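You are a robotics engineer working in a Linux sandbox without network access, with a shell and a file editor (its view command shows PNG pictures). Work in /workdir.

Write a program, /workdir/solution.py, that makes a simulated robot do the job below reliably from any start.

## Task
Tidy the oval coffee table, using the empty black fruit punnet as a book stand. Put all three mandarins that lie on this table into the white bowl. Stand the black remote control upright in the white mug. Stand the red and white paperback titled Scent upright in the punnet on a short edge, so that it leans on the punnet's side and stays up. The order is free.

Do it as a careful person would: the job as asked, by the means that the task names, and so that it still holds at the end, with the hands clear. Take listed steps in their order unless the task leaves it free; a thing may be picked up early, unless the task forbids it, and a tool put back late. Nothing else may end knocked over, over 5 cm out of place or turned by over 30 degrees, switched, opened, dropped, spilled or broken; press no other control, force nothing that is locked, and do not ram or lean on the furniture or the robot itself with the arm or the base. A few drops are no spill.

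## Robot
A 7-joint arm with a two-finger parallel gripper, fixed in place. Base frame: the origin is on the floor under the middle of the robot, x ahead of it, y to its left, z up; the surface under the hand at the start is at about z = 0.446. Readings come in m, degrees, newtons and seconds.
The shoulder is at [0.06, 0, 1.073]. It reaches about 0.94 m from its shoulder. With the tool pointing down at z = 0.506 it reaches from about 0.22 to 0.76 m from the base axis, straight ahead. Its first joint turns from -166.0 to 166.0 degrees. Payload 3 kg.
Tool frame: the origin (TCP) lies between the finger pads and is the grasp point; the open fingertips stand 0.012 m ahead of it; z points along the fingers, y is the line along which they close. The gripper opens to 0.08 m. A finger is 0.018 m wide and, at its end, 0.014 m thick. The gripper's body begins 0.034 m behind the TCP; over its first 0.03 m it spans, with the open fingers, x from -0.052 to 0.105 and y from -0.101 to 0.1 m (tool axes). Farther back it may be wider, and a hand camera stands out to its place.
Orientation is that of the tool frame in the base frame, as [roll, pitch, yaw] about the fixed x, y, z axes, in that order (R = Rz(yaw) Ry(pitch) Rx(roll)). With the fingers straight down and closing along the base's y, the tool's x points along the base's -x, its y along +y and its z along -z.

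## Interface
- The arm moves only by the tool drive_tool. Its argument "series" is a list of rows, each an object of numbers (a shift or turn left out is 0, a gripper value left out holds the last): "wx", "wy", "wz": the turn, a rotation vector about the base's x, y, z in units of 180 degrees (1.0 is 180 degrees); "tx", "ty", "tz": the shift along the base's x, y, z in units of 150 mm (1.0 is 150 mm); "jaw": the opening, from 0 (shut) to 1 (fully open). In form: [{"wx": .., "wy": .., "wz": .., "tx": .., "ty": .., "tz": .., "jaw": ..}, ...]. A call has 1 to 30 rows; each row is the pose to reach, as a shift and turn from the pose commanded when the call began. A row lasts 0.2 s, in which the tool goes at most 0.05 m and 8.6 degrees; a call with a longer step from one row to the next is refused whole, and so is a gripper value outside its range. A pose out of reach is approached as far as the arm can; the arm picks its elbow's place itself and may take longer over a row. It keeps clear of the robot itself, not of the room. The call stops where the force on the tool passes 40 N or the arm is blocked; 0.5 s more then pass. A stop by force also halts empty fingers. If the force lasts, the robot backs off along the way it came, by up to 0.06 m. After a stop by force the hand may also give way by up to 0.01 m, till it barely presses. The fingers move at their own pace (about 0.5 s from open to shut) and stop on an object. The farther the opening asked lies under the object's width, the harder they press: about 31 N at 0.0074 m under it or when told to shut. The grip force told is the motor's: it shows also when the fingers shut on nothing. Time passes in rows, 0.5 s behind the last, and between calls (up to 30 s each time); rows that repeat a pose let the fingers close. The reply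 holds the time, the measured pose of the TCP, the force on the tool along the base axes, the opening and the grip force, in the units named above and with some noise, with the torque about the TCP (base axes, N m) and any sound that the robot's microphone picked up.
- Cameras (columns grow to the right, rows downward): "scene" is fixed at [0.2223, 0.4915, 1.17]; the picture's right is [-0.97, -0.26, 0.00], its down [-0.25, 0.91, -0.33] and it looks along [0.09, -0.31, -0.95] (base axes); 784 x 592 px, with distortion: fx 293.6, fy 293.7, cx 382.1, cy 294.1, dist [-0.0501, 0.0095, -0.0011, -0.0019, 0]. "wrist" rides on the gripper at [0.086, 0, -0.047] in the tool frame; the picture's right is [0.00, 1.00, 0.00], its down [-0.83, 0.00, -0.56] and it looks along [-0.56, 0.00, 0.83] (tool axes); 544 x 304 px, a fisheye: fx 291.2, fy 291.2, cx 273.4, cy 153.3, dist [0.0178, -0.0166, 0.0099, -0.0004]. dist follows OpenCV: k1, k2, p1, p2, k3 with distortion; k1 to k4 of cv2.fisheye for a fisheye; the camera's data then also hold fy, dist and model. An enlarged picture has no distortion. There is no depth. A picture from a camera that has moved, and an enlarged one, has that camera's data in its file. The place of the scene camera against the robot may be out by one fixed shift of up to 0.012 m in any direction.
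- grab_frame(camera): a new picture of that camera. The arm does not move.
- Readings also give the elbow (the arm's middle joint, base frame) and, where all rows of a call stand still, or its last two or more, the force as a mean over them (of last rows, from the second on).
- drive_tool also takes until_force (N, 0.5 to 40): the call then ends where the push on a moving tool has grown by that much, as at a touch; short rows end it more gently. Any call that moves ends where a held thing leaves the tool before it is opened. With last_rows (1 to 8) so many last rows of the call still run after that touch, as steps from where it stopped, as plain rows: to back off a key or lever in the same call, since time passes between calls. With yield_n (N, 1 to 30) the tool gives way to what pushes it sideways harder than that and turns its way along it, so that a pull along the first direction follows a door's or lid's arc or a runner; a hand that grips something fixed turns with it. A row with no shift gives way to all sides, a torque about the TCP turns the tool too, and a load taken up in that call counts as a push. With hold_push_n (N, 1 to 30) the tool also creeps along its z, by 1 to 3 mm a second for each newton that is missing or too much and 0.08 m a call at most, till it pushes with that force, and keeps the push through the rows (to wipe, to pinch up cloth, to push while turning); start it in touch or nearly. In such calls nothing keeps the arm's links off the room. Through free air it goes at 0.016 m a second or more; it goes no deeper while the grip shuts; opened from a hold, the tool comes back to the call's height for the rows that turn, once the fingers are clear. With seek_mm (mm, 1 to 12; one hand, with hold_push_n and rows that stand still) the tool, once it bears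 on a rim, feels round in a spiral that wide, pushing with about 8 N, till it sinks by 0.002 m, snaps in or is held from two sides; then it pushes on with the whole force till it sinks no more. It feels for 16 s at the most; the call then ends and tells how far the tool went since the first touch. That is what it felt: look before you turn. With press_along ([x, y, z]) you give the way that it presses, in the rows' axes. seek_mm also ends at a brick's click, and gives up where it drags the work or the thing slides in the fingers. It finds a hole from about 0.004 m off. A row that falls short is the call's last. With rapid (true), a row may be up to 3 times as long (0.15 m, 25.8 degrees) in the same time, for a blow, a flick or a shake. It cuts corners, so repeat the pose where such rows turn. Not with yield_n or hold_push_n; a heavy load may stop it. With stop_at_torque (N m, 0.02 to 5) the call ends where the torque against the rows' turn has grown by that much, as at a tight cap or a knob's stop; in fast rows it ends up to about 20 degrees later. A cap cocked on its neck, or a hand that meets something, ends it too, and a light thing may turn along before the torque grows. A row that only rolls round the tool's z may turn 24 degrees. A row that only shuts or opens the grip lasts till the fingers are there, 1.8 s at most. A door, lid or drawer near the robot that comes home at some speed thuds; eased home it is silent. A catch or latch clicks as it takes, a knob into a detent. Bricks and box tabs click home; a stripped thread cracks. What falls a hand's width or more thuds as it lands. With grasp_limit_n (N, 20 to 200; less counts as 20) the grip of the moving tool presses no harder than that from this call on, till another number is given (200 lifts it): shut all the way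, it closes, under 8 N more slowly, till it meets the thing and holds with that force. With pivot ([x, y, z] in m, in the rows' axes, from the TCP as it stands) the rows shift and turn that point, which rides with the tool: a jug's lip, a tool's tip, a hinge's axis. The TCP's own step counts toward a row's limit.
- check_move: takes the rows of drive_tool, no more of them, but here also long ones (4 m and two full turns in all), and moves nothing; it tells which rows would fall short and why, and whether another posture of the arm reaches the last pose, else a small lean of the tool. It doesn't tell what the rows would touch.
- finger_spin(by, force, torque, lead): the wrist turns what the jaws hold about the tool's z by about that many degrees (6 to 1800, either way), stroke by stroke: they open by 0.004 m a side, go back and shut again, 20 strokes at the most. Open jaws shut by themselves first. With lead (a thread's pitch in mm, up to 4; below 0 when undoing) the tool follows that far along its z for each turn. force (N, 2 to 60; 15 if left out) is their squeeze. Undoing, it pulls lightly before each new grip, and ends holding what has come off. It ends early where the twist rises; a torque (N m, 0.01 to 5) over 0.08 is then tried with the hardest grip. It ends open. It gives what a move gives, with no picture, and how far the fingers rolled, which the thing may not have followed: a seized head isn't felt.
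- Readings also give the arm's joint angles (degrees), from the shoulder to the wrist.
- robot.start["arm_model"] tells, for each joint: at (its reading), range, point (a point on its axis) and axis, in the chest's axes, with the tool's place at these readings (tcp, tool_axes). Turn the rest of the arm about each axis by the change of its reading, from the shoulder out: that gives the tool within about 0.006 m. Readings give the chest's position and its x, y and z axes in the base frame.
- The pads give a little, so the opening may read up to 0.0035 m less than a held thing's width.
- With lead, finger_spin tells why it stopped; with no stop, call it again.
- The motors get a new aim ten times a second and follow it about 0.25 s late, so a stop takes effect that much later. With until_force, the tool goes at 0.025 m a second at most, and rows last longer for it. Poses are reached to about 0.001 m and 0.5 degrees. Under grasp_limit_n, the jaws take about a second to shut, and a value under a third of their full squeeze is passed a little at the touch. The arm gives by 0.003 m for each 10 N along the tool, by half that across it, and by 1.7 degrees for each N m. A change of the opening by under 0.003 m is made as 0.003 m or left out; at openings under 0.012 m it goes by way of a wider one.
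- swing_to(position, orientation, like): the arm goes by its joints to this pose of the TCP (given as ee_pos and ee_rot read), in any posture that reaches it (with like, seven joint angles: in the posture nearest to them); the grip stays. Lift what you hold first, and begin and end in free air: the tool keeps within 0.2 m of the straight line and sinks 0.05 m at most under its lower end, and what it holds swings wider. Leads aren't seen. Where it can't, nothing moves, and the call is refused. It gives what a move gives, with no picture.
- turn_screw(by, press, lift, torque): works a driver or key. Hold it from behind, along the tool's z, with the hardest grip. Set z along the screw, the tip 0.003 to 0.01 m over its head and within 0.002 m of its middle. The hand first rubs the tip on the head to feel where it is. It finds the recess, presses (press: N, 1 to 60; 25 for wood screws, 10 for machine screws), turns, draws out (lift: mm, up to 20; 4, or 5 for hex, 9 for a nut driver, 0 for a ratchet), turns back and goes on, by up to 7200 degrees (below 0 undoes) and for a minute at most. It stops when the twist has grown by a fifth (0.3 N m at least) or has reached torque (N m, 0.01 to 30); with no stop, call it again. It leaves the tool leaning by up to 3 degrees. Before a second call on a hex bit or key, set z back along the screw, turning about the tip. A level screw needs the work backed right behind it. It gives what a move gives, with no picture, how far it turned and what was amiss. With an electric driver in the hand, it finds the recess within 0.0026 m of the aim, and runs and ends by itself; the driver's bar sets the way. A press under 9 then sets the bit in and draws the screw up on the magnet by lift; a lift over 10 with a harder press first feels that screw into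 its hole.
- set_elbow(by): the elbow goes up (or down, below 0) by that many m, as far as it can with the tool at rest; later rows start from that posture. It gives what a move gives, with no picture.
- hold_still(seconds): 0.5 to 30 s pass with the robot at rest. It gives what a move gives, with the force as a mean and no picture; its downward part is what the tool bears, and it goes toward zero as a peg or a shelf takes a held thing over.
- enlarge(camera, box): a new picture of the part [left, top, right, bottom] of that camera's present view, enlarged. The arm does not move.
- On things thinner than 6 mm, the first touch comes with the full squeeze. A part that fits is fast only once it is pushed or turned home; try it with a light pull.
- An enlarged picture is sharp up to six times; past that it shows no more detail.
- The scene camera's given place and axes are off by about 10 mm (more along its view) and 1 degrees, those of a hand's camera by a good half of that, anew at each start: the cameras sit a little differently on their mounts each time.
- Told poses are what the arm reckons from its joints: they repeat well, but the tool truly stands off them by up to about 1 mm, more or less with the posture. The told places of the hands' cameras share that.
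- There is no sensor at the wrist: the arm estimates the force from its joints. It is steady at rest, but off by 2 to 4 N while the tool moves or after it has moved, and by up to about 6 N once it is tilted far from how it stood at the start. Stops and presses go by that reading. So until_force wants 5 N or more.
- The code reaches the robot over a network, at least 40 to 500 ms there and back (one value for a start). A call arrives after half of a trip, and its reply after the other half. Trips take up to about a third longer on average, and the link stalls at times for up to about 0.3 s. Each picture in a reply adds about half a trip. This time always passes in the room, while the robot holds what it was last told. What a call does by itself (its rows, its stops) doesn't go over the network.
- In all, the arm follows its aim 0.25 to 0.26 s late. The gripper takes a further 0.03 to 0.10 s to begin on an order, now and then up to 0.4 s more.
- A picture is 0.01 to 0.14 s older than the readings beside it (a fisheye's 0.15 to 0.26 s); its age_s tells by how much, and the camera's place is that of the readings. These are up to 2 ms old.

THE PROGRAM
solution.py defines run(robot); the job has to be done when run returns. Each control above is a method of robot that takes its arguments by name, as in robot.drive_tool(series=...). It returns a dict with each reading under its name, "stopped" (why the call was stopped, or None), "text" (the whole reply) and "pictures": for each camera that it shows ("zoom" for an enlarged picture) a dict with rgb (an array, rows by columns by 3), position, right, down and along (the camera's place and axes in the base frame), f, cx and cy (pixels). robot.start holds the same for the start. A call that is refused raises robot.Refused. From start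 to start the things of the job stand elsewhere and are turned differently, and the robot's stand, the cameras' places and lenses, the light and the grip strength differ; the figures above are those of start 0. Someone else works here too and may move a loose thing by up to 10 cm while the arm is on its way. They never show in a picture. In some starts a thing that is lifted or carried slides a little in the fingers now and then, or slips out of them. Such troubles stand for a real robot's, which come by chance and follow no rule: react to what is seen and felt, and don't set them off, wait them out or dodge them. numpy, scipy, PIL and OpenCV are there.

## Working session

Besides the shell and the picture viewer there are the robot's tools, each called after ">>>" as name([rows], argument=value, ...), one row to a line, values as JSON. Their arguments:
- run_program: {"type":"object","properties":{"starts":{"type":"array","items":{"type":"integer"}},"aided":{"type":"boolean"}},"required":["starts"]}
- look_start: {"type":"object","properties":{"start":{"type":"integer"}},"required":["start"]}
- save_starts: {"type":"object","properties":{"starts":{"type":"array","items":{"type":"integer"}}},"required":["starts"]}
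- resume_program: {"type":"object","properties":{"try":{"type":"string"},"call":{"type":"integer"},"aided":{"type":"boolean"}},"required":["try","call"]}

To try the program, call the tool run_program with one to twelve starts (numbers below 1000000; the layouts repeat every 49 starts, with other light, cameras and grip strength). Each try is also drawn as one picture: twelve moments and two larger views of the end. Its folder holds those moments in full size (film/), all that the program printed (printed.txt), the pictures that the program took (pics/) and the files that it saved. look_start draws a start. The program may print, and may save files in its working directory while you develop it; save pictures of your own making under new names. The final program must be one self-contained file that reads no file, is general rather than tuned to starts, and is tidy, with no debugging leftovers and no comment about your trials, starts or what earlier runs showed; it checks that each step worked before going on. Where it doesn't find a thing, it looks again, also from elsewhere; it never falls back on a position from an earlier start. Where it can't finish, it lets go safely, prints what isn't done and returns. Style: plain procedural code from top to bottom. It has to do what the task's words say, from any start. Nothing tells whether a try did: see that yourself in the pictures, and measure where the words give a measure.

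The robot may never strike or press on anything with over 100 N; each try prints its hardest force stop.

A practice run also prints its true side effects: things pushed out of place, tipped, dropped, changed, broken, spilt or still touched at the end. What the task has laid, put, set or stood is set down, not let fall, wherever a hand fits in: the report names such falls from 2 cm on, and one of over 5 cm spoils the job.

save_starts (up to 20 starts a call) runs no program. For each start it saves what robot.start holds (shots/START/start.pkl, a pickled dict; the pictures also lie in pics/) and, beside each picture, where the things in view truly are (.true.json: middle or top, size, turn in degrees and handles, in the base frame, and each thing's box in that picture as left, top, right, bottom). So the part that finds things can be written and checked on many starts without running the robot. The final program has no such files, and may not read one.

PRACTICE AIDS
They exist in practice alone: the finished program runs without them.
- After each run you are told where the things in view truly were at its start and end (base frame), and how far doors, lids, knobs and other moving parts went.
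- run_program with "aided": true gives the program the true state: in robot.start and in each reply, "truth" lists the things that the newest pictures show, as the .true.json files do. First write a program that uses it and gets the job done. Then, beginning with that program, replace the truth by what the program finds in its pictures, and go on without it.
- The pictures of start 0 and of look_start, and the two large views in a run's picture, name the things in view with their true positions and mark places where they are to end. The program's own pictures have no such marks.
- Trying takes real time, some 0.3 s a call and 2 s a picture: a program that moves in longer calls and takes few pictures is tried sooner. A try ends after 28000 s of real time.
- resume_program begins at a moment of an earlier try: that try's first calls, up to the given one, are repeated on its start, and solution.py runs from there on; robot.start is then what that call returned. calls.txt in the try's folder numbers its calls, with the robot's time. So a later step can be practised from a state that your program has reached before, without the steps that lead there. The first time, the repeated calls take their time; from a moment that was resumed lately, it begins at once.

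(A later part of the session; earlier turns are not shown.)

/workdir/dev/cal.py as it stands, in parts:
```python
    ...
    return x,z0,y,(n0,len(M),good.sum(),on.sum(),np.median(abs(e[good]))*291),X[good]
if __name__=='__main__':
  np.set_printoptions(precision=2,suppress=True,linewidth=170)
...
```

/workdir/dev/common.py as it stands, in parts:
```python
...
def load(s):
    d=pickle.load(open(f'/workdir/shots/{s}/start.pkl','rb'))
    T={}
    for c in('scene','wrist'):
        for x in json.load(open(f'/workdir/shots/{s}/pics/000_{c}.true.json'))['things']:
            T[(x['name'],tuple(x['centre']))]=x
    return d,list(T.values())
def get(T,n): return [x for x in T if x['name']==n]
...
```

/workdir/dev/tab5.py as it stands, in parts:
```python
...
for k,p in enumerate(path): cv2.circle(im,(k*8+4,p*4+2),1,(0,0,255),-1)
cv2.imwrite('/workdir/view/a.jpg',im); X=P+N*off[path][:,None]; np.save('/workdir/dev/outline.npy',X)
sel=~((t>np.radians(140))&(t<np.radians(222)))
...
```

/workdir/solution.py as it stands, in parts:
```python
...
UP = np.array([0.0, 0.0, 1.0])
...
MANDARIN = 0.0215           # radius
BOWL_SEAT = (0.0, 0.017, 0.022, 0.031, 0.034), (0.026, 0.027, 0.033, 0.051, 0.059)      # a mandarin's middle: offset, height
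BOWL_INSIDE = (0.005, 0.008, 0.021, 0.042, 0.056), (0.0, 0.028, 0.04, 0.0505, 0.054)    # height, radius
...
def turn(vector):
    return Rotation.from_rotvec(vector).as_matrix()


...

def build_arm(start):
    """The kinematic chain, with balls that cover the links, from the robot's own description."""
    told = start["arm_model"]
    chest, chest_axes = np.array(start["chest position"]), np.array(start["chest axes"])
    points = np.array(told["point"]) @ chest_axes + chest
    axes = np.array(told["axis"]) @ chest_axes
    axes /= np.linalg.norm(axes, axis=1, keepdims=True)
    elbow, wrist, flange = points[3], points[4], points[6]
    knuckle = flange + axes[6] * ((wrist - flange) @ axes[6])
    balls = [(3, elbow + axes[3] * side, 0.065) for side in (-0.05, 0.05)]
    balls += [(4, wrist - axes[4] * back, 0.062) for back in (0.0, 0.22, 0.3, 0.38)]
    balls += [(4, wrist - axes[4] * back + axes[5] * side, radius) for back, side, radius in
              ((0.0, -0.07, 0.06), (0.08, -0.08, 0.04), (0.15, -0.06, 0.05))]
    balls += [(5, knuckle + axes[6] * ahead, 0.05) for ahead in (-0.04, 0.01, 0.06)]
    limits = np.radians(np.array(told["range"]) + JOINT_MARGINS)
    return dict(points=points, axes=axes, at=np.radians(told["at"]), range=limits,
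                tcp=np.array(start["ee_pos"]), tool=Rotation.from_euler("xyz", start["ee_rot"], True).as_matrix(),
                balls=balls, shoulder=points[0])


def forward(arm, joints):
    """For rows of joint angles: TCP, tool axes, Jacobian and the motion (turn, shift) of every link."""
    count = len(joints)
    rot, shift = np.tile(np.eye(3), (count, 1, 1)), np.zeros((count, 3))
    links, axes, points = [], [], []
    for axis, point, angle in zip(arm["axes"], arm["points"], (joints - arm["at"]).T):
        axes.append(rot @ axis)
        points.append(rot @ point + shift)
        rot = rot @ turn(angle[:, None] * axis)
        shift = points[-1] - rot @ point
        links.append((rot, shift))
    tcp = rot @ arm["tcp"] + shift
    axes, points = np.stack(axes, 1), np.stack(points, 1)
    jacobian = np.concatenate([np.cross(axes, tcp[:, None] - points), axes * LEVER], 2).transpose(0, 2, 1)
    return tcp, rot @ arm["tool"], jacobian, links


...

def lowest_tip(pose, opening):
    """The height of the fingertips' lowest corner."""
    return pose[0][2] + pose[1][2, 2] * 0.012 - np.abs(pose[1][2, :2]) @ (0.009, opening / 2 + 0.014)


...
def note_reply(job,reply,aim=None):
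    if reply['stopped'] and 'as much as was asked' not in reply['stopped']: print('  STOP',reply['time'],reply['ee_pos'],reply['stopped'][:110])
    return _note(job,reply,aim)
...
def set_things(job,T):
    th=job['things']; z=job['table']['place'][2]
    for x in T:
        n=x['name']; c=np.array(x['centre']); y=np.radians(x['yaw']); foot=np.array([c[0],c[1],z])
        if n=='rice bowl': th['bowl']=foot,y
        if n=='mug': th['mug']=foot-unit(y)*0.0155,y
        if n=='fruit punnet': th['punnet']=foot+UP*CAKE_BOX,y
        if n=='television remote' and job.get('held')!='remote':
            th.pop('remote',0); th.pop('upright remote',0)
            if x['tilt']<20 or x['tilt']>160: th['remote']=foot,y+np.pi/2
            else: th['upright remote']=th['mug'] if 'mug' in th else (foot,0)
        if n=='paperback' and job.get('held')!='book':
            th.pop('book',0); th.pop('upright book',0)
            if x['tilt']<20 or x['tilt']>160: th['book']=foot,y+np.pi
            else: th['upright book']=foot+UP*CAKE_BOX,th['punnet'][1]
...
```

```bash
cd /workdir && cat > dev/dry.py <<'E'
# kinematic stand-in for the robot with crude attach rules
import sys,runpy,time,io,contextlib,traceback; sys.path.insert(0,'/workdir/dev')
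from common import *
from scipy.spatial.transform import Rotation as Rot
M=runpy.run_path('/workdir/solution.py'); UP=M['UP']; turn=M['turn']; unit=M['unit']
class Dry:
    class Refused(Exception): pass
    def __init__(s,n):
        d,T=load(n); T=[x for x in T if x['name'] in('mandarin','rice bowl','mug','television remote','paperback','fruit punnet')]
        s.T=[dict(name=x['name'],p=np.array(x['centre']),R=turn(UP*np.radians(x['yaw']))) for x in T]; s.z=get(T,'fruit punnet')[0]['centre'][2]-0.086
        s.arm=M['build_arm'](d); s.arm['range']=np.radians(d['arm_model']['range']); s.q=np.radians([d['joint angles']]); s.o=0.08; s.held=None; s.t=0; s.d=d; s.aim=s.pose(); s.start=s.rep(); s.bad=0
    def pose(s): p,R=M['forward'](s.arm,s.q)[:2]; return p[0],R[0]
    def rep(s,stop=None):
        p,R=s.pose(); T=[dict(name=x['name'],centre=x['p'].round(3).tolist(),yaw=round(np.degrees(np.arctan2(x['R'][1,0],x['R'][0,0]))),tilt=round(np.degrees(np.arccos(np.clip(x['R'][2,2],-1,1)))),foot_top_z=0) for x in s.T]
        return dict(s.d,truth=T,time=round(s.t),stopped=stop,ee_pos=p.round(4).tolist(),ee_rot=Rot.from_matrix(R).as_euler('xyz',True).tolist(),opening=s.o,**{'joint angles':np.degrees(s.q[0]).tolist()})
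    def follow(s):
        if s.held: x,g,w=s.held; x['p'],x['R']=M['joined'](s.pose(),g)
    def attach(s,x,w): p,R=s.pose(); s.held=x,((x['p']-p)@R,R.T@x['R']),w
    def swing_to(s,position,orientation,like): s.q=np.radians([like]); s.follow(); s.t+=1.7; s.aim=s.pose(); return s.rep()
    def drive_tool(s,series,until_force=None,**k):
        p0,R0=s.aim; s.t+=0.5+0.2*len(series); X=lambda n:[x for x in s.T if x['name']==n]
        for r in series:
            g=lambda *a:np.array([r.get(x,0) for x in a]); old=s.pose(); s.aim=p0+g('tx','ty','tz')*0.15,turn(g('wx','wy','wz')*np.pi)@R0
            s.q,e=M['inverse'](s.arm,s.q,*s.aim,10); p,R=s.pose(); s.follow()
            if e[0]>0.003: print('  SHORT',e); s.aim=s.pose(); return s.rep('short')
            want=r.get('jaw',-1)*0.08; bk=X('paperback')[0]; bw=X('rice bowl')[0]
            if s.held and s.held[2]==0:
                bk['p'][2]=s.z+0.008
                if M['lowest_tip']((p,R),s.o)>s.z+0.018: s.held=None
            if want>=0:
                if s.held and s.held[2] and want>s.held[2]:
                    x=s.held[0]; s.held=None
                    if x['name']=='mandarin': off=np.linalg.norm((x['p']-bw['p'])[:2]); z=s.z+(np.interp(off,*M['BOWL_SEAT']) if off<0.04 else 0.0205); print('   fall',round((x['p'][2]-z)*1000)); x['p'][2]=z; x['in']=off<0.04
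                if not s.held and want==0:
                    for x in s.T:
                        d=np.linalg.norm(x['p']-p); n=x['name']
                        if n=='mandarin' and d<0.012: s.attach(x,0.043)
                        if n=='television remote' and d<0.05 and abs((x['p']-p)@R[:,1])<0.005: s.attach(x,0.044)
                        if n=='rice bowl' and d<0.075 and not s.held: s.attach(x,0.003)
                        if n=='paperback' and d<0.1 and abs(R[2,1])>0.6:
                            e=np.sign((p-x['p'])@x['R'][:,0]); n_=x['R'][:,0]*e; x['p'],x['R']=M['swung']((x['p'],x['R']),x['p']-n_*0.0935-UP*0.008,np.cross(n_,UP)*np.arccos(abs(R[2,1]))); s.attach(x,0.016)
                s.o=max(want,s.held[2] if s.held else 0)
            if until_force==M['TOUCH']:
                if not s.held and M['lowest_tip']((p,R),s.o)<s.z+0.016: s.attach(bk,0); s.aim=s.pose(); return s.rep('as much as was asked')
                if s.held and s.held[0]['p'][2]<s.z+(0.0905 if s.held[2]>0.03 else 0.1395): s.aim=s.pose(); return s.rep('as much as was asked')
            if not s.held and s.o>0.079 and until_force==16:
                for x in X('mandarin'):
                    if np.linalg.norm(x['p']-p)<0.06: x['p'][:2]+=(p-old[0])[:2]*0.7
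            if not s.held and abs(s.o-0.05)<1e-4 and p[2]<s.z+0.055 and 0.04<np.linalg.norm((bw['p']-p)[:2])<0.061:
                for x in [bw]+[x for x in X('mandarin') if x.get('in')]: x['p'][:2]+=(p-old[0])[:2]
        return s.rep()
    def grab_frame(s,**k): return s.rep()
    enlarge=hold_still=grab_frame
if __name__=='__main__':
    quiet=sys.argv[1]=='-q'
    for n in sys.argv[1+quiet:]:
        t=time.time(); b=io.StringIO(); r=Dry(int(n))
        with contextlib.redirect_stdout(b if quiet else sys.stdout):
            try: M['run'](r)
            except Exception as e: print('EXC',traceback.format_exc()[-600:])
        L=b.getvalue().splitlines()
        print(n,'%.0fs'%(time.time()-t),'T%d'%r.t,' '.join(l.split()[1][:4]+l.split()[1][-1] if l.startswith('STEP') else l.split()[1] if 'fall' in l else l.strip() for l in L if not l.startswith(('   state','   in hand'))),flush=True)
E
cd /tmp; python /workdir/dev/dry.py 12 | cut -c1-220
```

```text
STEP pull_bowl [np.float64(0.048)] 18
   state {'0': [-120, -145, 20], '1': [-6, -109, 20], '2': [-395, -101, 20]} [('e bowl', [0.693, 0.306], 33, 0), ('remote', [0.48, 0.27], 6, 0), ('erback', [0.57, -0.035], 32, 0)]
STEP mandarin_to_bowl ['mandarin 1'] 42
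   in hand mandarin [ 1. -0.  4.] 10 0 0.043
   fall 16
   state {'0': [-120, -145, 20], '1': [-8, -14, 27], '2': [-395, -101, 20]} [('e bowl', [0.693, 0.306], 33, 0), ('remote', [0.48, 0.27], 6, 0), ('erback', [0.57, -0.035], 32, 0)]
STEP mandarin_to_bowl ['mandarin 0'] 67
   in hand mandarin [ 0. -0.  4.] 18 0 0.043
   fall 10
   state {'0': [-14, 24, 45], '1': [-8, -14, 27], '2': [-395, -101, 20]} [('e bowl', [0.693, 0.306], 33, 0), ('remote', [0.48, 0.27], 6, 0), ('erback', [0.57, -0.035], 32, 0)]
STEP mandarin_to_bowl ['mandarin 2'] 94
   in hand mandarin [ 0. -0.  4.] 18 0 0.043
   fall 8
   state {'0': [-14, 24, 45], '1': [-8, -14, 27], '2': [29, -8, 49]} [('e bowl', [0.693, 0.306], 33, 0), ('remote', [0.48, 0.27], 6, 0), ('erback', [0.57, -0.035], 32, 0)]
STEP push_bowl_back [] 126
   state {'0': [-14, 24, 45], '1': [-8, -14, 27], '2': [29, -8, 49]} [('e bowl', [0.735, 0.327], 33, 0), ('remote', [0.48, 0.27], 6, 0), ('erback', [0.57, -0.035], 32, 0)]
STEP remote_to_mug [] 145
   in hand television remote [36. -0. 27.] 90 0 0.044
   state {'0': [-14, 24, 45], '1': [-8, -14, 27], '2': [29, -8, 49]} [('e bowl', [0.735, 0.327], 33, 0), ('remote', [0.591, 0.423], 15, 90), ('erback', [0.57, -0.035], 32, 0)]
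STEP book_to_punnet [] 182
   state {'0': [-14, 24, 45], '1': [-8, -14, 27], '2': [29, -8, 49]} [('e bowl', [0.735, 0.327], 33, 0), ('remote', [0.591, 0.423], 15, 90), ('erback', [0.489, -0.082], 59, 0)]
STEP book_to_punnet [] 213
   in hand paperback [ 0. -0. 75.] 90 0 0.016
   state {'0': [-14, 24, 45], '1': [-8, -14, 27], '2': [29, -8, 49]} [('e bowl', [0.735, 0.327], 33, 0), ('remote', [0.591, 0.423], 15, 90), ('erback', [0.318, 0.486], 147, 79)]
LEFT [] []
12 15s T259 
```

```bash
cd /workdir; ls; ls src dev runs | head -100; wc -l src/*.py dev/*.py; cat dev/mka.sh
```

```text
dev
pics
runs
shots
solution.py
src
start0
view
dev:
aid.py
aidlook.py
cal.py
col.py
common.py
dry.py
e1.py
e2.py
e3.py
e4.py
e5.py
lib0.py
mk.sh
mka.sh
montage.py
outline.npy
show.py
t1.py
t2.py
t3.py
tab.py
tab2.py
tab3.py
tab4.py
tab5.py
tw.py

runs:
004_start0
005_start0
006_start37
007_start24
008_start42
009_start28
010_start12
011_start12
012_start12
013_start12
014_start12
015_start1
015_start2
015_start3
015_start4

src:
00_head.py
10_arm.py
20_plan.py
30_move.py
60_handle.py
70_run.py
    41 src/00_head.py
   118 src/10_arm.py
   148 src/20_plan.py
   106 src/30_move.py
   472 src/60_handle.py
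    38 src/70_run.py
    27 dev/aid.py
    81 dev/aidlook.py
    47 dev/cal.py
     9 dev/col.py
    39 dev/common.py
    62 dev/dry.py
    25 dev/e1.py
    21 dev/e2.py
    55 dev/e3.py
    17 dev/e4.py
    32 dev/e5.py
    36 dev/lib0.py
    15 dev/montage.py
    10 dev/show.py
   277 dev/t1.py
   292 dev/t2.py
   404 dev/t3.py
    19 dev/tab.py
    34 dev/tab2.py
    43 dev/tab3.py
    44 dev/tab4.py
    42 dev/tab5.py
    20 dev/tw.py
  2574 total
#!/bin/bash
cd /workdir; cat src/00_head.py src/10_arm.py src/20_plan.py src/30_move.py dev/aidlook.py src/60_handle.py src/70_run.py $1 > solution.py
```

```bash
cd /workdir; cat src/00_head.py src/10_arm.py src/20_plan.py src/30_move.py
```

```text
from itertools import combinations, product

import cv2
import numpy as np
from scipy.sparse.csgraph import dijkstra
from scipy.spatial.transform import Rotation

UP = np.array([0.0, 0.0, 1.0])
ROUND = np.radians(np.arange(0, 360, 2.5))
LEVER = 0.3                 # m, weighs a turn against a shift
WIDEST = 0.08
TRAVEL_GAP = 0.035
LONGEST_SWING = 1.0
JOINT_MARGINS = [(4, -4), (4, -1.5), (4, -4), (28, -4), (8, -8), (4, -4), (6, -6)]     # degrees
LEAST_ROOM = 0.015
SEEDS = np.array([(0, 55, 0, 110, 0, 15, 0)] + [np.array(seed) * (side, 1, side, 1, side, 1, 1) for side in (-1, 1) for seed in
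                  ((-15, 60, 20, 110, 80, 40, 0), (15, 60, -20, 110, 80, 40, 0), (-20, 70, 25, 110, 140, 40, 0))], float)
GUARD = 8                   # N, ends a careful move
TOUCH = 5.5                 # N, ends a move that feels for a surface

MANDARIN = 0.0215           # radius
BOWL_SEAT = (0.0, 0.017, 0.022, 0.031, 0.034), (0.026, 0.027, 0.033, 0.051, 0.059)      # a mandarin's middle: offset, height
BOWL_INSIDE = (0.005, 0.008, 0.021, 0.042, 0.056), (0.0, 0.028, 0.04, 0.0505, 0.054)    # height, radius
BOWL_RIM, MUG_RIM, PUNNET_RIM = 0.056, 0.092, 0.088
MUG_FLOOR, PUNNET_FLOOR, CAKE_BOX = 0.008, 0.004, 0.042
HALF = dict(remote=np.array([0.0825, 0.022, 0.0085]), book=np.array([0.0935, 0.064, 0.008]))
OVERHANG = 0.052            # of the book's end, for the lower finger to get under it
BOOK_FOOT, BOOK_LEAN = 0.0345, np.radians(11)       # from the punnet's middle line; a flatter book slides down
BLOCKS = {                  # offset along the thing, half sides, rounding, bottom, top
    "mandarin": [(0, 0, 0, 0.022, 0, 0.043)],
    "bowl": [(0, 0, 0, 0.06, 0, BOWL_RIM)],
    "mug": [(0, 0, 0, 0.038, 0, MUG_RIM), (0.05, 0.013, 0, 0.007, 0, 0.082)],
    "remote": [(0, 0.0825, 0.022, 0, 0, 0.019)],
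    "book": [(0, 0.0935, 0.064, 0, 0, 0.016)],
    "punnet": [(0, 0.0675, 0.0375, 0.025, 0, PUNNET_RIM)],
    "box": [(0, 0.148, 0.093, 0, 0, CAKE_BOX)],
    "bottle": [(0, 0, 0, 0.042, 0, 0.24), (0, 0, 0, 0.025, 0, 0.32)],
    "vase": [(0, 0, 0, 0.06, 0, 0.21)],
    "tulips": [(0, 0, 0, 0.11, 0.19, 0.26), (0, 0, 0, 0.165, 0.26, 0.435)],
    "upright remote": [(0, 0, 0, 0.058, MUG_RIM, 0.18)],
    "upright book": [(0, 0.07, 0.04, 0, 0, 0.195)]}


# ---------------------------------------------------------------- geometry

def unit(angle):
    """Level unit vectors at these headings."""
    return np.stack([np.cos(angle), np.sin(angle), np.zeros_like(angle, float)], -1)


def heading(vector):
    return np.arctan2(vector[1], vector[0])


def wrap(angle):
    return (angle + np.pi) % (2 * np.pi) - np.pi


def turn(vector):
    return Rotation.from_rotvec(vector).as_matrix()


def turn_vector(matrix):
    return Rotation.from_matrix(matrix).as_rotvec()


def tool_axes(facing, tilt=0.0, toward=0.0):
    """Fingers down with the camera looking along `facing`, then swung by `tilt` to point `toward`."""
    return turn(-unit(toward + np.pi / 2) * tilt) @ turn(UP * facing) @ np.diag([-1.0, 1.0, -1.0])


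def joined(pose, inner):
    """A pose given in the frame of another, told in the frame that this one is given in."""
    return pose[0] + pose[1] @ inner[0], pose[1] @ inner[1]


def raised(pose, by):
    return pose[0] + UP * by, pose[1]


def backed(pose, by):
    return pose[0] - pose[1][:, 2] * by, pose[1]


def swung(pose, hinge, vector):
    """The pose, turned about a line through the hinge."""
    return joined((hinge, turn(vector)), (pose[0] - hinge, pose[1]))


def between(a, b, share):
    """The pose at that share of the straight way from pose a to pose b."""
    return a[0] + (b[0] - a[0]) * share, turn(turn_vector(b[1] @ a[1].T) * share) @ a[1]


def steps_along(poses, step, angle):
    """Poses along the legs between these, no farther apart than step and angle; the first is left out."""
    out = []
    for a, b in zip(poses, poses[1:]):
        count = max(np.linalg.norm(b[0] - a[0]) / step, np.linalg.norm(turn_vector(b[1] @ a[1].T)) / angle, 1)
        count = int(np.ceil(count - 1e-6))
        out += [between(a, b, (i + 1) / count) + tuple(b[2:]) for i in range(count)]
    return out


# ---------------------------------------------------------------- model of the arm

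def build_arm(start):
    """The kinematic chain, with balls that cover the links, from the robot's own description."""
    told = start["arm_model"]
    chest, chest_axes = np.array(start["chest position"]), np.array(start["chest axes"])
    points = np.array(told["point"]) @ chest_axes + chest
    axes = np.array(told["axis"]) @ chest_axes
    axes /= np.linalg.norm(axes, axis=1, keepdims=True)
    elbow, wrist, flange = points[3], points[4], points[6]
    knuckle = flange + axes[6] * ((wrist - flange) @ axes[6])
    balls = [(3, elbow + axes[3] * side, 0.065) for side in (-0.05, 0.05)]
    balls += [(4, wrist - axes[4] * back, 0.062) for back in (0.0, 0.22, 0.3, 0.38)]
    balls += [(4, wrist - axes[4] * back + axes[5] * side, radius) for back, side, radius in
              ((0.0, -0.07, 0.06), (0.08, -0.08, 0.04), (0.15, -0.06, 0.05))]
    balls += [(5, knuckle + axes[6] * ahead, 0.05) for ahead in (-0.04, 0.01, 0.06)]
    limits = np.radians(np.array(told["range"]) + JOINT_MARGINS)
    return dict(points=points, axes=axes, at=np.radians(told["at"]), range=limits,
                tcp=np.array(start["ee_pos"]), tool=Rotation.from_euler("xyz", start["ee_rot"], True).as_matrix(),
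                balls=balls, shoulder=points[0])


def forward(arm, joints):
    """For rows of joint angles: TCP, tool axes, Jacobian and the motion (turn, shift) of every link."""
    count = len(joints)
    rot, shift = np.tile(np.eye(3), (count, 1, 1)), np.zeros((count, 3))
    links, axes, points = [], [], []
    for axis, point, angle in zip(arm["axes"], arm["points"], (joints - arm["at"]).T):
        axes.append(rot @ axis)
        points.append(rot @ point + shift)
        rot = rot @ turn(angle[:, None] * axis)
        shift = points[-1] - rot @ point
        links.append((rot, shift))
    tcp = rot @ arm["tcp"] + shift
    axes, points = np.stack(axes, 1), np.stack(points, 1)
    jacobian = np.concatenate([np.cross(axes, tcp[:, None] - points), axes * LEVER], 2).transpose(0, 2, 1)
    return tcp, rot @ arm["tool"], jacobian, links


def inverse(arm, joints, place, axes, rounds):
    """Joint angles near the given ones that reach these poses, and the error that is left in each."""
    low, high = arm["range"].T
    for left in range(rounds, -1, -1):
        tcp, tool, jacobian, _ = forward(arm, joints)
        error = np.concatenate([place - tcp, turn_vector(axes @ tool.transpose(0, 2, 1)) * LEVER], 1)
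        size = np.linalg.norm(error, axis=1)
        if not left or size.max() < 2e-4:
            return joints, size
        damping = (2e-5 + 0.05 * size ** 2)[:, None, None] * np.eye(6)
        for _ in range(2):      # the second pass leaves out the joints that the first drives against a limit
            across = jacobian.transpose(0, 2, 1)
            step = (across @ np.linalg.solve(jacobian @ across + damping, error[..., None]))[..., 0]
            jacobian = jacobian * ~((joints <= low) & (step < 0) | (joints >= high) & (step > 0))[:, None]
        step /= np.maximum(1, np.abs(step).max(1, keepdims=True) / 0.5)
        joints = np.clip(joints + step, low, high)


# ---------------------------------------------------------------- clearance and planning

def block(place, low, high, radius=0.0, half=(0.0, 0.0), yaw=0.0):
    """An upright obstacle: a rectangle with these half sides, grown by the radius, between two heights."""
    return place[0], place[1], yaw, half[0], half[1], radius, low, high


STAND = [block((-0.022, 0.04), 0.69, 0.745, half=(0.19, 0.178)), block((0, 0), 0.0, 0.7, half=(0.085, 0.085)),
         block((-0.17, 0.165), 0.74, 2.0, 0.03), block((0.04, 0), 0.74, 1.15, 0.1)]
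HAND = np.array([(x, y, z, 0.02) for x, z in ((0, -0.054), (-0.012, -0.078), (0.012, -0.078))
                 for y in np.linspace(-0.083, 0.083, 7)]
                + [(x, y, -0.042, 0.008) for x in (-0.014, 0.014) for y in np.linspace(-0.092, 0.092, 9)]
                + [(0.09, 0, -0.058, 0.025), (0.06, 0, -0.085, 0.015), (-0.04, 0, -0.066, 0.013),
                   (-0.06, 0, -0.125, 0.045), (0, 0, -0.125, 0.046)])
NOTHING = np.zeros((0, 4))


def hand_balls(opening, load=NOTHING):
    """Balls (x, y, z, radius in the tool frame) that cover the hand, its fingers and what they hold."""
    fingers = [(0, side * (opening / 2 + out), z, radius) for side in (-1, 1)
               for out, z, radius in ((0.006, 0.004, 0.009), (0.009, -0.012, 0.011), (0.014, -0.027, 0.013))]
    return np.vstack([HAND, fingers, load])


def lowest_tip(pose, opening):
    """The height of the fingertips' lowest corner."""
    return pose[0][2] + pose[1][2, 2] * 0.012 - np.abs(pose[1][2, :2]) @ (0.009, opening / 2 + 0.014)


def beyond_edge(table, points):
    """How far these points lie outside the table's outline, seen from above."""
    local = (points[..., :2] - table["place"][:2]) @ turn(UP * table["yaw"])[:2, :2] / table["half"]
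    size = np.linalg.norm(local, axis=-1) + 1e-9
    edge = np.interp(np.arctan2(local[..., 1], local[..., 0]), ROUND, table["bulge"], period=2 * np.pi)
    return (size - edge) * size / (np.linalg.norm(local / table["half"], axis=-1) + 1e-9)


def edge_points(table):
    """Points on the table's outline, and the outward heading at each."""
    points = (unit(ROUND) * np.append(table["half"], 0) * table["bulge"][:, None]) @ turn(UP * table["yaw"]).T
    return table["place"] + points, heading((np.roll(points, -2, 0) - np.roll(points, 2, 0)).T) - np.pi / 2


def obstacles(job, *but):
    """Blocks for all that stands on the table, but for the named things."""
    return [block(place + unit(yaw) * ahead, place[2] + low, place[2] + high, radius, half, yaw)
            for name, (place, yaw) in job["things"].items() if name not in but
            for ahead, *half, radius, low, high in BLOCKS[name.rstrip(" 0123456789")]]


def gaps(points, radii, blocks, table=None):
    """The least gap between each row of balls and the blocks and table."""
    pairs = [(beyond_edge(table, points), points[..., 2] - table["place"][2])] if table else []
    for x, y, yaw, half_x, half_y, radius, low, high in blocks:
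        over = np.abs((points[..., :2] - (x, y)) @ turn(UP * yaw)[:2, :2]) - (half_x, half_y)
        level = np.hypot(*np.moveaxis(np.maximum(over, 0), -1, 0)) + np.minimum(over.max(-1), 0) - radius
        pairs.append((level, np.maximum(low - points[..., 2], points[..., 2] - high)))
    least = np.ones(points.shape[:-2])
    for level, height in pairs:
        gap = np.hypot(np.maximum(level, 0), np.maximum(height, 0)) + np.minimum(np.maximum(level, height), 0)
        least = np.minimum(least, (gap - radii).min(-1))
    return least


def carried(place, axes, balls):
    return place[..., None, :] + balls[:, :3] @ np.swapaxes(axes, -1, -2)


def arm_gap(arm, joints, blocks, table):
    """The least gap between the arm's links and the room, the stand or the hand."""
    tcp, tool, _, links = forward(arm, joints)
    points = np.stack([links[link][0] @ place + links[link][1] for link, place, _ in arm["balls"]], 1)
    radii = np.array([radius for _, _, radius in arm["balls"]])
    forearm = np.array([link == 4 for link, _, _ in arm["balls"]])
    hand = carried(tcp, tool, HAND[[0, 6, 14, 20, -5, -2]])
    folded = np.linalg.norm(hand[:, :, None] - points[:, None, forearm], axis=-1) - radii[forearm]
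    return np.minimum(np.minimum(gaps(points, radii, blocks + STAND, table), folded.min((1, 2))),
                      gaps(carried(tcp, tool, HAND), HAND[:, 3], STAND))


def joint_slack(arm, joints):
    """How far the tightest joint is from its limit."""
    return np.minimum(joints - arm["range"][:, 0], arm["range"][:, 1] - joints).min(-1)


def postures(arm, place, axes):
    """Postures for each pose, one for each seed: joints, the error that is left, and the pose's number."""
    owner = np.repeat(np.arange(len(place)), len(SEEDS))
    joints = np.tile(np.radians(SEEDS), (len(place), 1))
    place, axes = place[owner], axes[owner]
    joints[:, 0] += np.arctan2(*(place - 0.15 * axes[:, :, 2] - arm["shoulder"]).T[[1, 0]])
    loose = dict(arm, range=np.vstack([arm["range"][:6], (-9, 9)]))
    middle, half = arm["range"].mean(1), np.ptp(arm["range"], axis=1) / 2
    joints[:, 6] += turn_vector(forward(arm, joints)[1].transpose(0, 2, 1) @ axes)[:, 2]
    for _ in range(5):
        joints = inverse(loose, joints, place, axes, 3)[0]
        joints[:, 6] = middle[6] + wrap(joints[:, 6] - middle[6])
        tight = np.maximum(np.abs(joints - middle) - half + 0.4, 0)
        joints = joints - np.sign(joints - middle) * tight * 0.8
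    return inverse(arm, joints, place, axes, 25) + (owner,)


def choose(job, options, balls, blocks, tightest=0.004, from_here=False):
    """The best of several straight-legged ways for the tool, each given as (cost, poses, note).

    The ways have equally many poses. The result holds the note, the poses and the posture at each
    pose; it is None if no way is in reach and clear."""
    if not options:
        return None
    cost = np.array([option[0] for option in options], float)
    place = np.array([[pose[0] for pose in option[1]] for option in options])
    axes = np.array([[pose[1] for pose in option[1]] for option in options])
    gap = np.minimum(gaps(carried(place, axes, balls), balls[:, 3], blocks),
                     gaps(carried(place, axes, HAND), HAND[:, 3], [], job["table"])).min(1)
    cost += 60 * np.maximum(0.025 - gap, 0)
    order = [i for i in np.argsort(cost) if gap[i] > tightest]
    best = None
    for first in range(0, len(order), 150):
        some = np.array(order[first:first + 150])
        if best and best["cost"] < cost[some[0]] + 0.5:
            break
        if from_here:
            owner = np.arange(len(some))
            joints, error = inverse(job["arm"], np.tile(job["joints"], (len(some), 1)), place[some, 0], axes[some, 0], 10)
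        else:
            joints, error, owner = postures(job["arm"], place[some, 0], axes[some, 0])
        owner, track = some[owner], joints[:, None]
        slack, room = np.full(len(owner), 9.0), np.full(len(owner), 9.0)
        for k in range(place.shape[1]):
            if k and len(owner):
                joints, error = inverse(job["arm"], track[:, -1], place[owner, k], axes[owner, k], 10)
                error += np.abs(joints - track[:, -1]).max(1) > 0.9
                track = np.concatenate([track, joints[:, None]], 1)
            if len(owner):
                slack = np.minimum(slack, joint_slack(job["arm"], joints))
                room = np.minimum(room, arm_gap(job["arm"], joints, blocks, job["table"]))
                keep = (error < 0.001) & (room > LEAST_ROOM)
                owner, track, slack, room = owner[keep], track[keep], slack[keep], room[keep]
        if len(owner):
            total = (cost[owner] + 5 * np.maximum(0.2 - slack, 0) + 25 * np.maximum(0.06 - room, 0)
                     + 0.12 * np.linalg.norm(track[:, 0] - job["joints"], axis=1))
            i = np.argmin(total)
            if not best or total[i] < best["cost"]:
                best = dict(cost=total[i], poses=options[owner[i]][1], note=options[owner[i]][2], joints=track[i],
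                            slack=slack[i], room=room[i], gap=gap[owner[i]])
    return best


# ---------------------------------------------------------------- moving

def note_reply(job, reply, aim=None):
    """Keep the readings, and the pose that the next rows will count from."""
    job["reply"] = reply
    job["joints"] = np.radians(reply["joint angles"])
    job["pose"] = np.array(reply["ee_pos"]), Rotation.from_euler("xyz", reply["ee_rot"], True).as_matrix()
    job["opening"] = reply["opening"]
    arrived = aim and not reply["stopped"] and np.linalg.norm(aim[0] - job["pose"][0]) < 0.008
    job["aim"] = aim[:2] if arrived else job["pose"]
    return reply


def drive(job, poses, speed=0.15, **options):
    """Move the tool straight through these poses (place, axes and maybe an opening). False if it was stopped."""
    steps = steps_along([job["aim"]] + list(poses), speed * 0.2, min(np.radians(8), speed))
    for first in range(0, len(steps), 30):
        rows = []
        for step in steps[first:first + 30]:
            shift = (step[0] - job["aim"][0]) / 0.15
            swing = turn_vector(step[1] @ job["aim"][1].T) / np.pi
            rows.append(dict(zip(("tx", "ty", "tz", "wx", "wy", "wz", "jaw"),
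                                 map(float, [*shift, *swing, *np.clip(np.array(step[2:]) / WIDEST, 0, 1)]))))
        if note_reply(job, job["robot"].drive_tool(series=rows, **options), step)["stopped"]:
            return False
    return True


def set_jaws(job, opening, force=None):
    limit = dict(grasp_limit_n=force) if force else {}
    row = dict(jaw=float(np.clip(opening / WIDEST, 0, 1)))
    note_reply(job, job["robot"].drive_tool(series=[row, row], **limit), job["aim"])


def posture_gap(job, joints, balls, blocks):
    tcp, tool = forward(job["arm"], joints)[:2]
    hand = gaps(carried(tcp, tool, balls), balls[:, 3], blocks + STAND, job["table"])
    return np.minimum(hand, arm_gap(job["arm"], joints, blocks, job["table"]) + 0.01), tcp


def find_way(job, goal, balls, blocks):
    """Postures that lead from the present one to the goal, with a gap all along the straight swings between."""
    arm, ends = job["arm"], np.array([job["joints"], goal])
    end_gap, end_place = posture_gap(job, ends, balls, blocks)
    chance = np.random.default_rng(len(blocks))
    higher = nodes = np.vstack([ends, ends.mean(0)])
    for _ in range(6):
        tcp, tool = forward(arm, higher)[:2]
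        inward = (arm["shoulder"] - tcp) * np.maximum(np.linalg.norm(arm["shoulder"] - tcp, axis=1) - 0.75, 0)[:, None]
        higher = inverse(arm, higher, tcp + UP * 0.06 + 0.3 * inward, tool, 5)[0]
        nodes = np.vstack([nodes, higher])
    mixed = nodes[chance.integers(len(nodes), size=(2, 90))]
    mixed = mixed[0] + chance.random((90, 7)) * (mixed[1] - mixed[0]) + chance.normal(0, 0.2, (90, 7))
    nodes = np.vstack([nodes, mixed])
    gap, place = posture_gap(job, nodes, balls, blocks)
    keep = (np.arange(len(nodes)) < 2) | (gap > 0.02) & (joint_slack(arm, nodes) > 0)
    nodes, place = nodes[keep], place[keep]
    length = np.linalg.norm((nodes[:, None] - nodes) * (1, 1, 1, 1, 0.5, 0.5, 0.3), axis=2)
    length += 3 * np.linalg.norm(place[:, None] - place, axis=2) + 0.1
    passed = set()
    for _ in range(400):
        before = dijkstra(length, indices=0, return_predecessors=True)[1]
        if before[1] < 0:
            return None
        way = [1]
        while way[0]:
            way.insert(0, before[way[0]])
        for a, b in zip(way, way[1:]):
            if (a, b) not in passed:
                count = int(np.abs(nodes[a] - nodes[b]).max() / 0.04) + 3
                gap, tcp = posture_gap(job, np.linspace(nodes[a], nodes[b], count), balls, blocks)
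                allowed = end_gap - 0.004 + 0.12 * np.linalg.norm(tcp[:, None] - end_place, axis=2)
                if (gap < np.minimum(allowed.min(1), TRAVEL_GAP)).any():
                    length[a, b] = length[b, a] = 0
                    break
                passed.add((a, b))
        else:
            return nodes[way]
    return None


def travel(job, goal, blocks, load=NOTHING):
    """Swing the arm through free air to this posture. False if there is no way or it was stopped."""
    balls = hand_balls(job["opening"], load)
    for _ in range(3):
        way = find_way(job, goal, balls, blocks)
        if way is None:
            return False
        stops = [joints for a, b in zip(way, way[1:])
                 for joints in np.linspace(a, b, int(np.abs(b - a).max() / LONGEST_SWING) + 2)[1:]]
        for joints, place, axes in zip(stops, *forward(job["arm"], np.array(stops))[:2]):
            try:
                reply = job["robot"].swing_to(position=place.tolist(), like=np.degrees(joints).tolist(),
                                              orientation=Rotation.from_matrix(axes).as_euler("xyz", True).tolist())
            except job["robot"].Refused as refusal:
                print("A swing was refused:", refusal)
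                return False
            if note_reply(job, reply, (place, axes))["stopped"]:
                return False
            if np.abs(job["joints"] - joints).max() > 0.3:
                break
        else:
            return True
    return False
```

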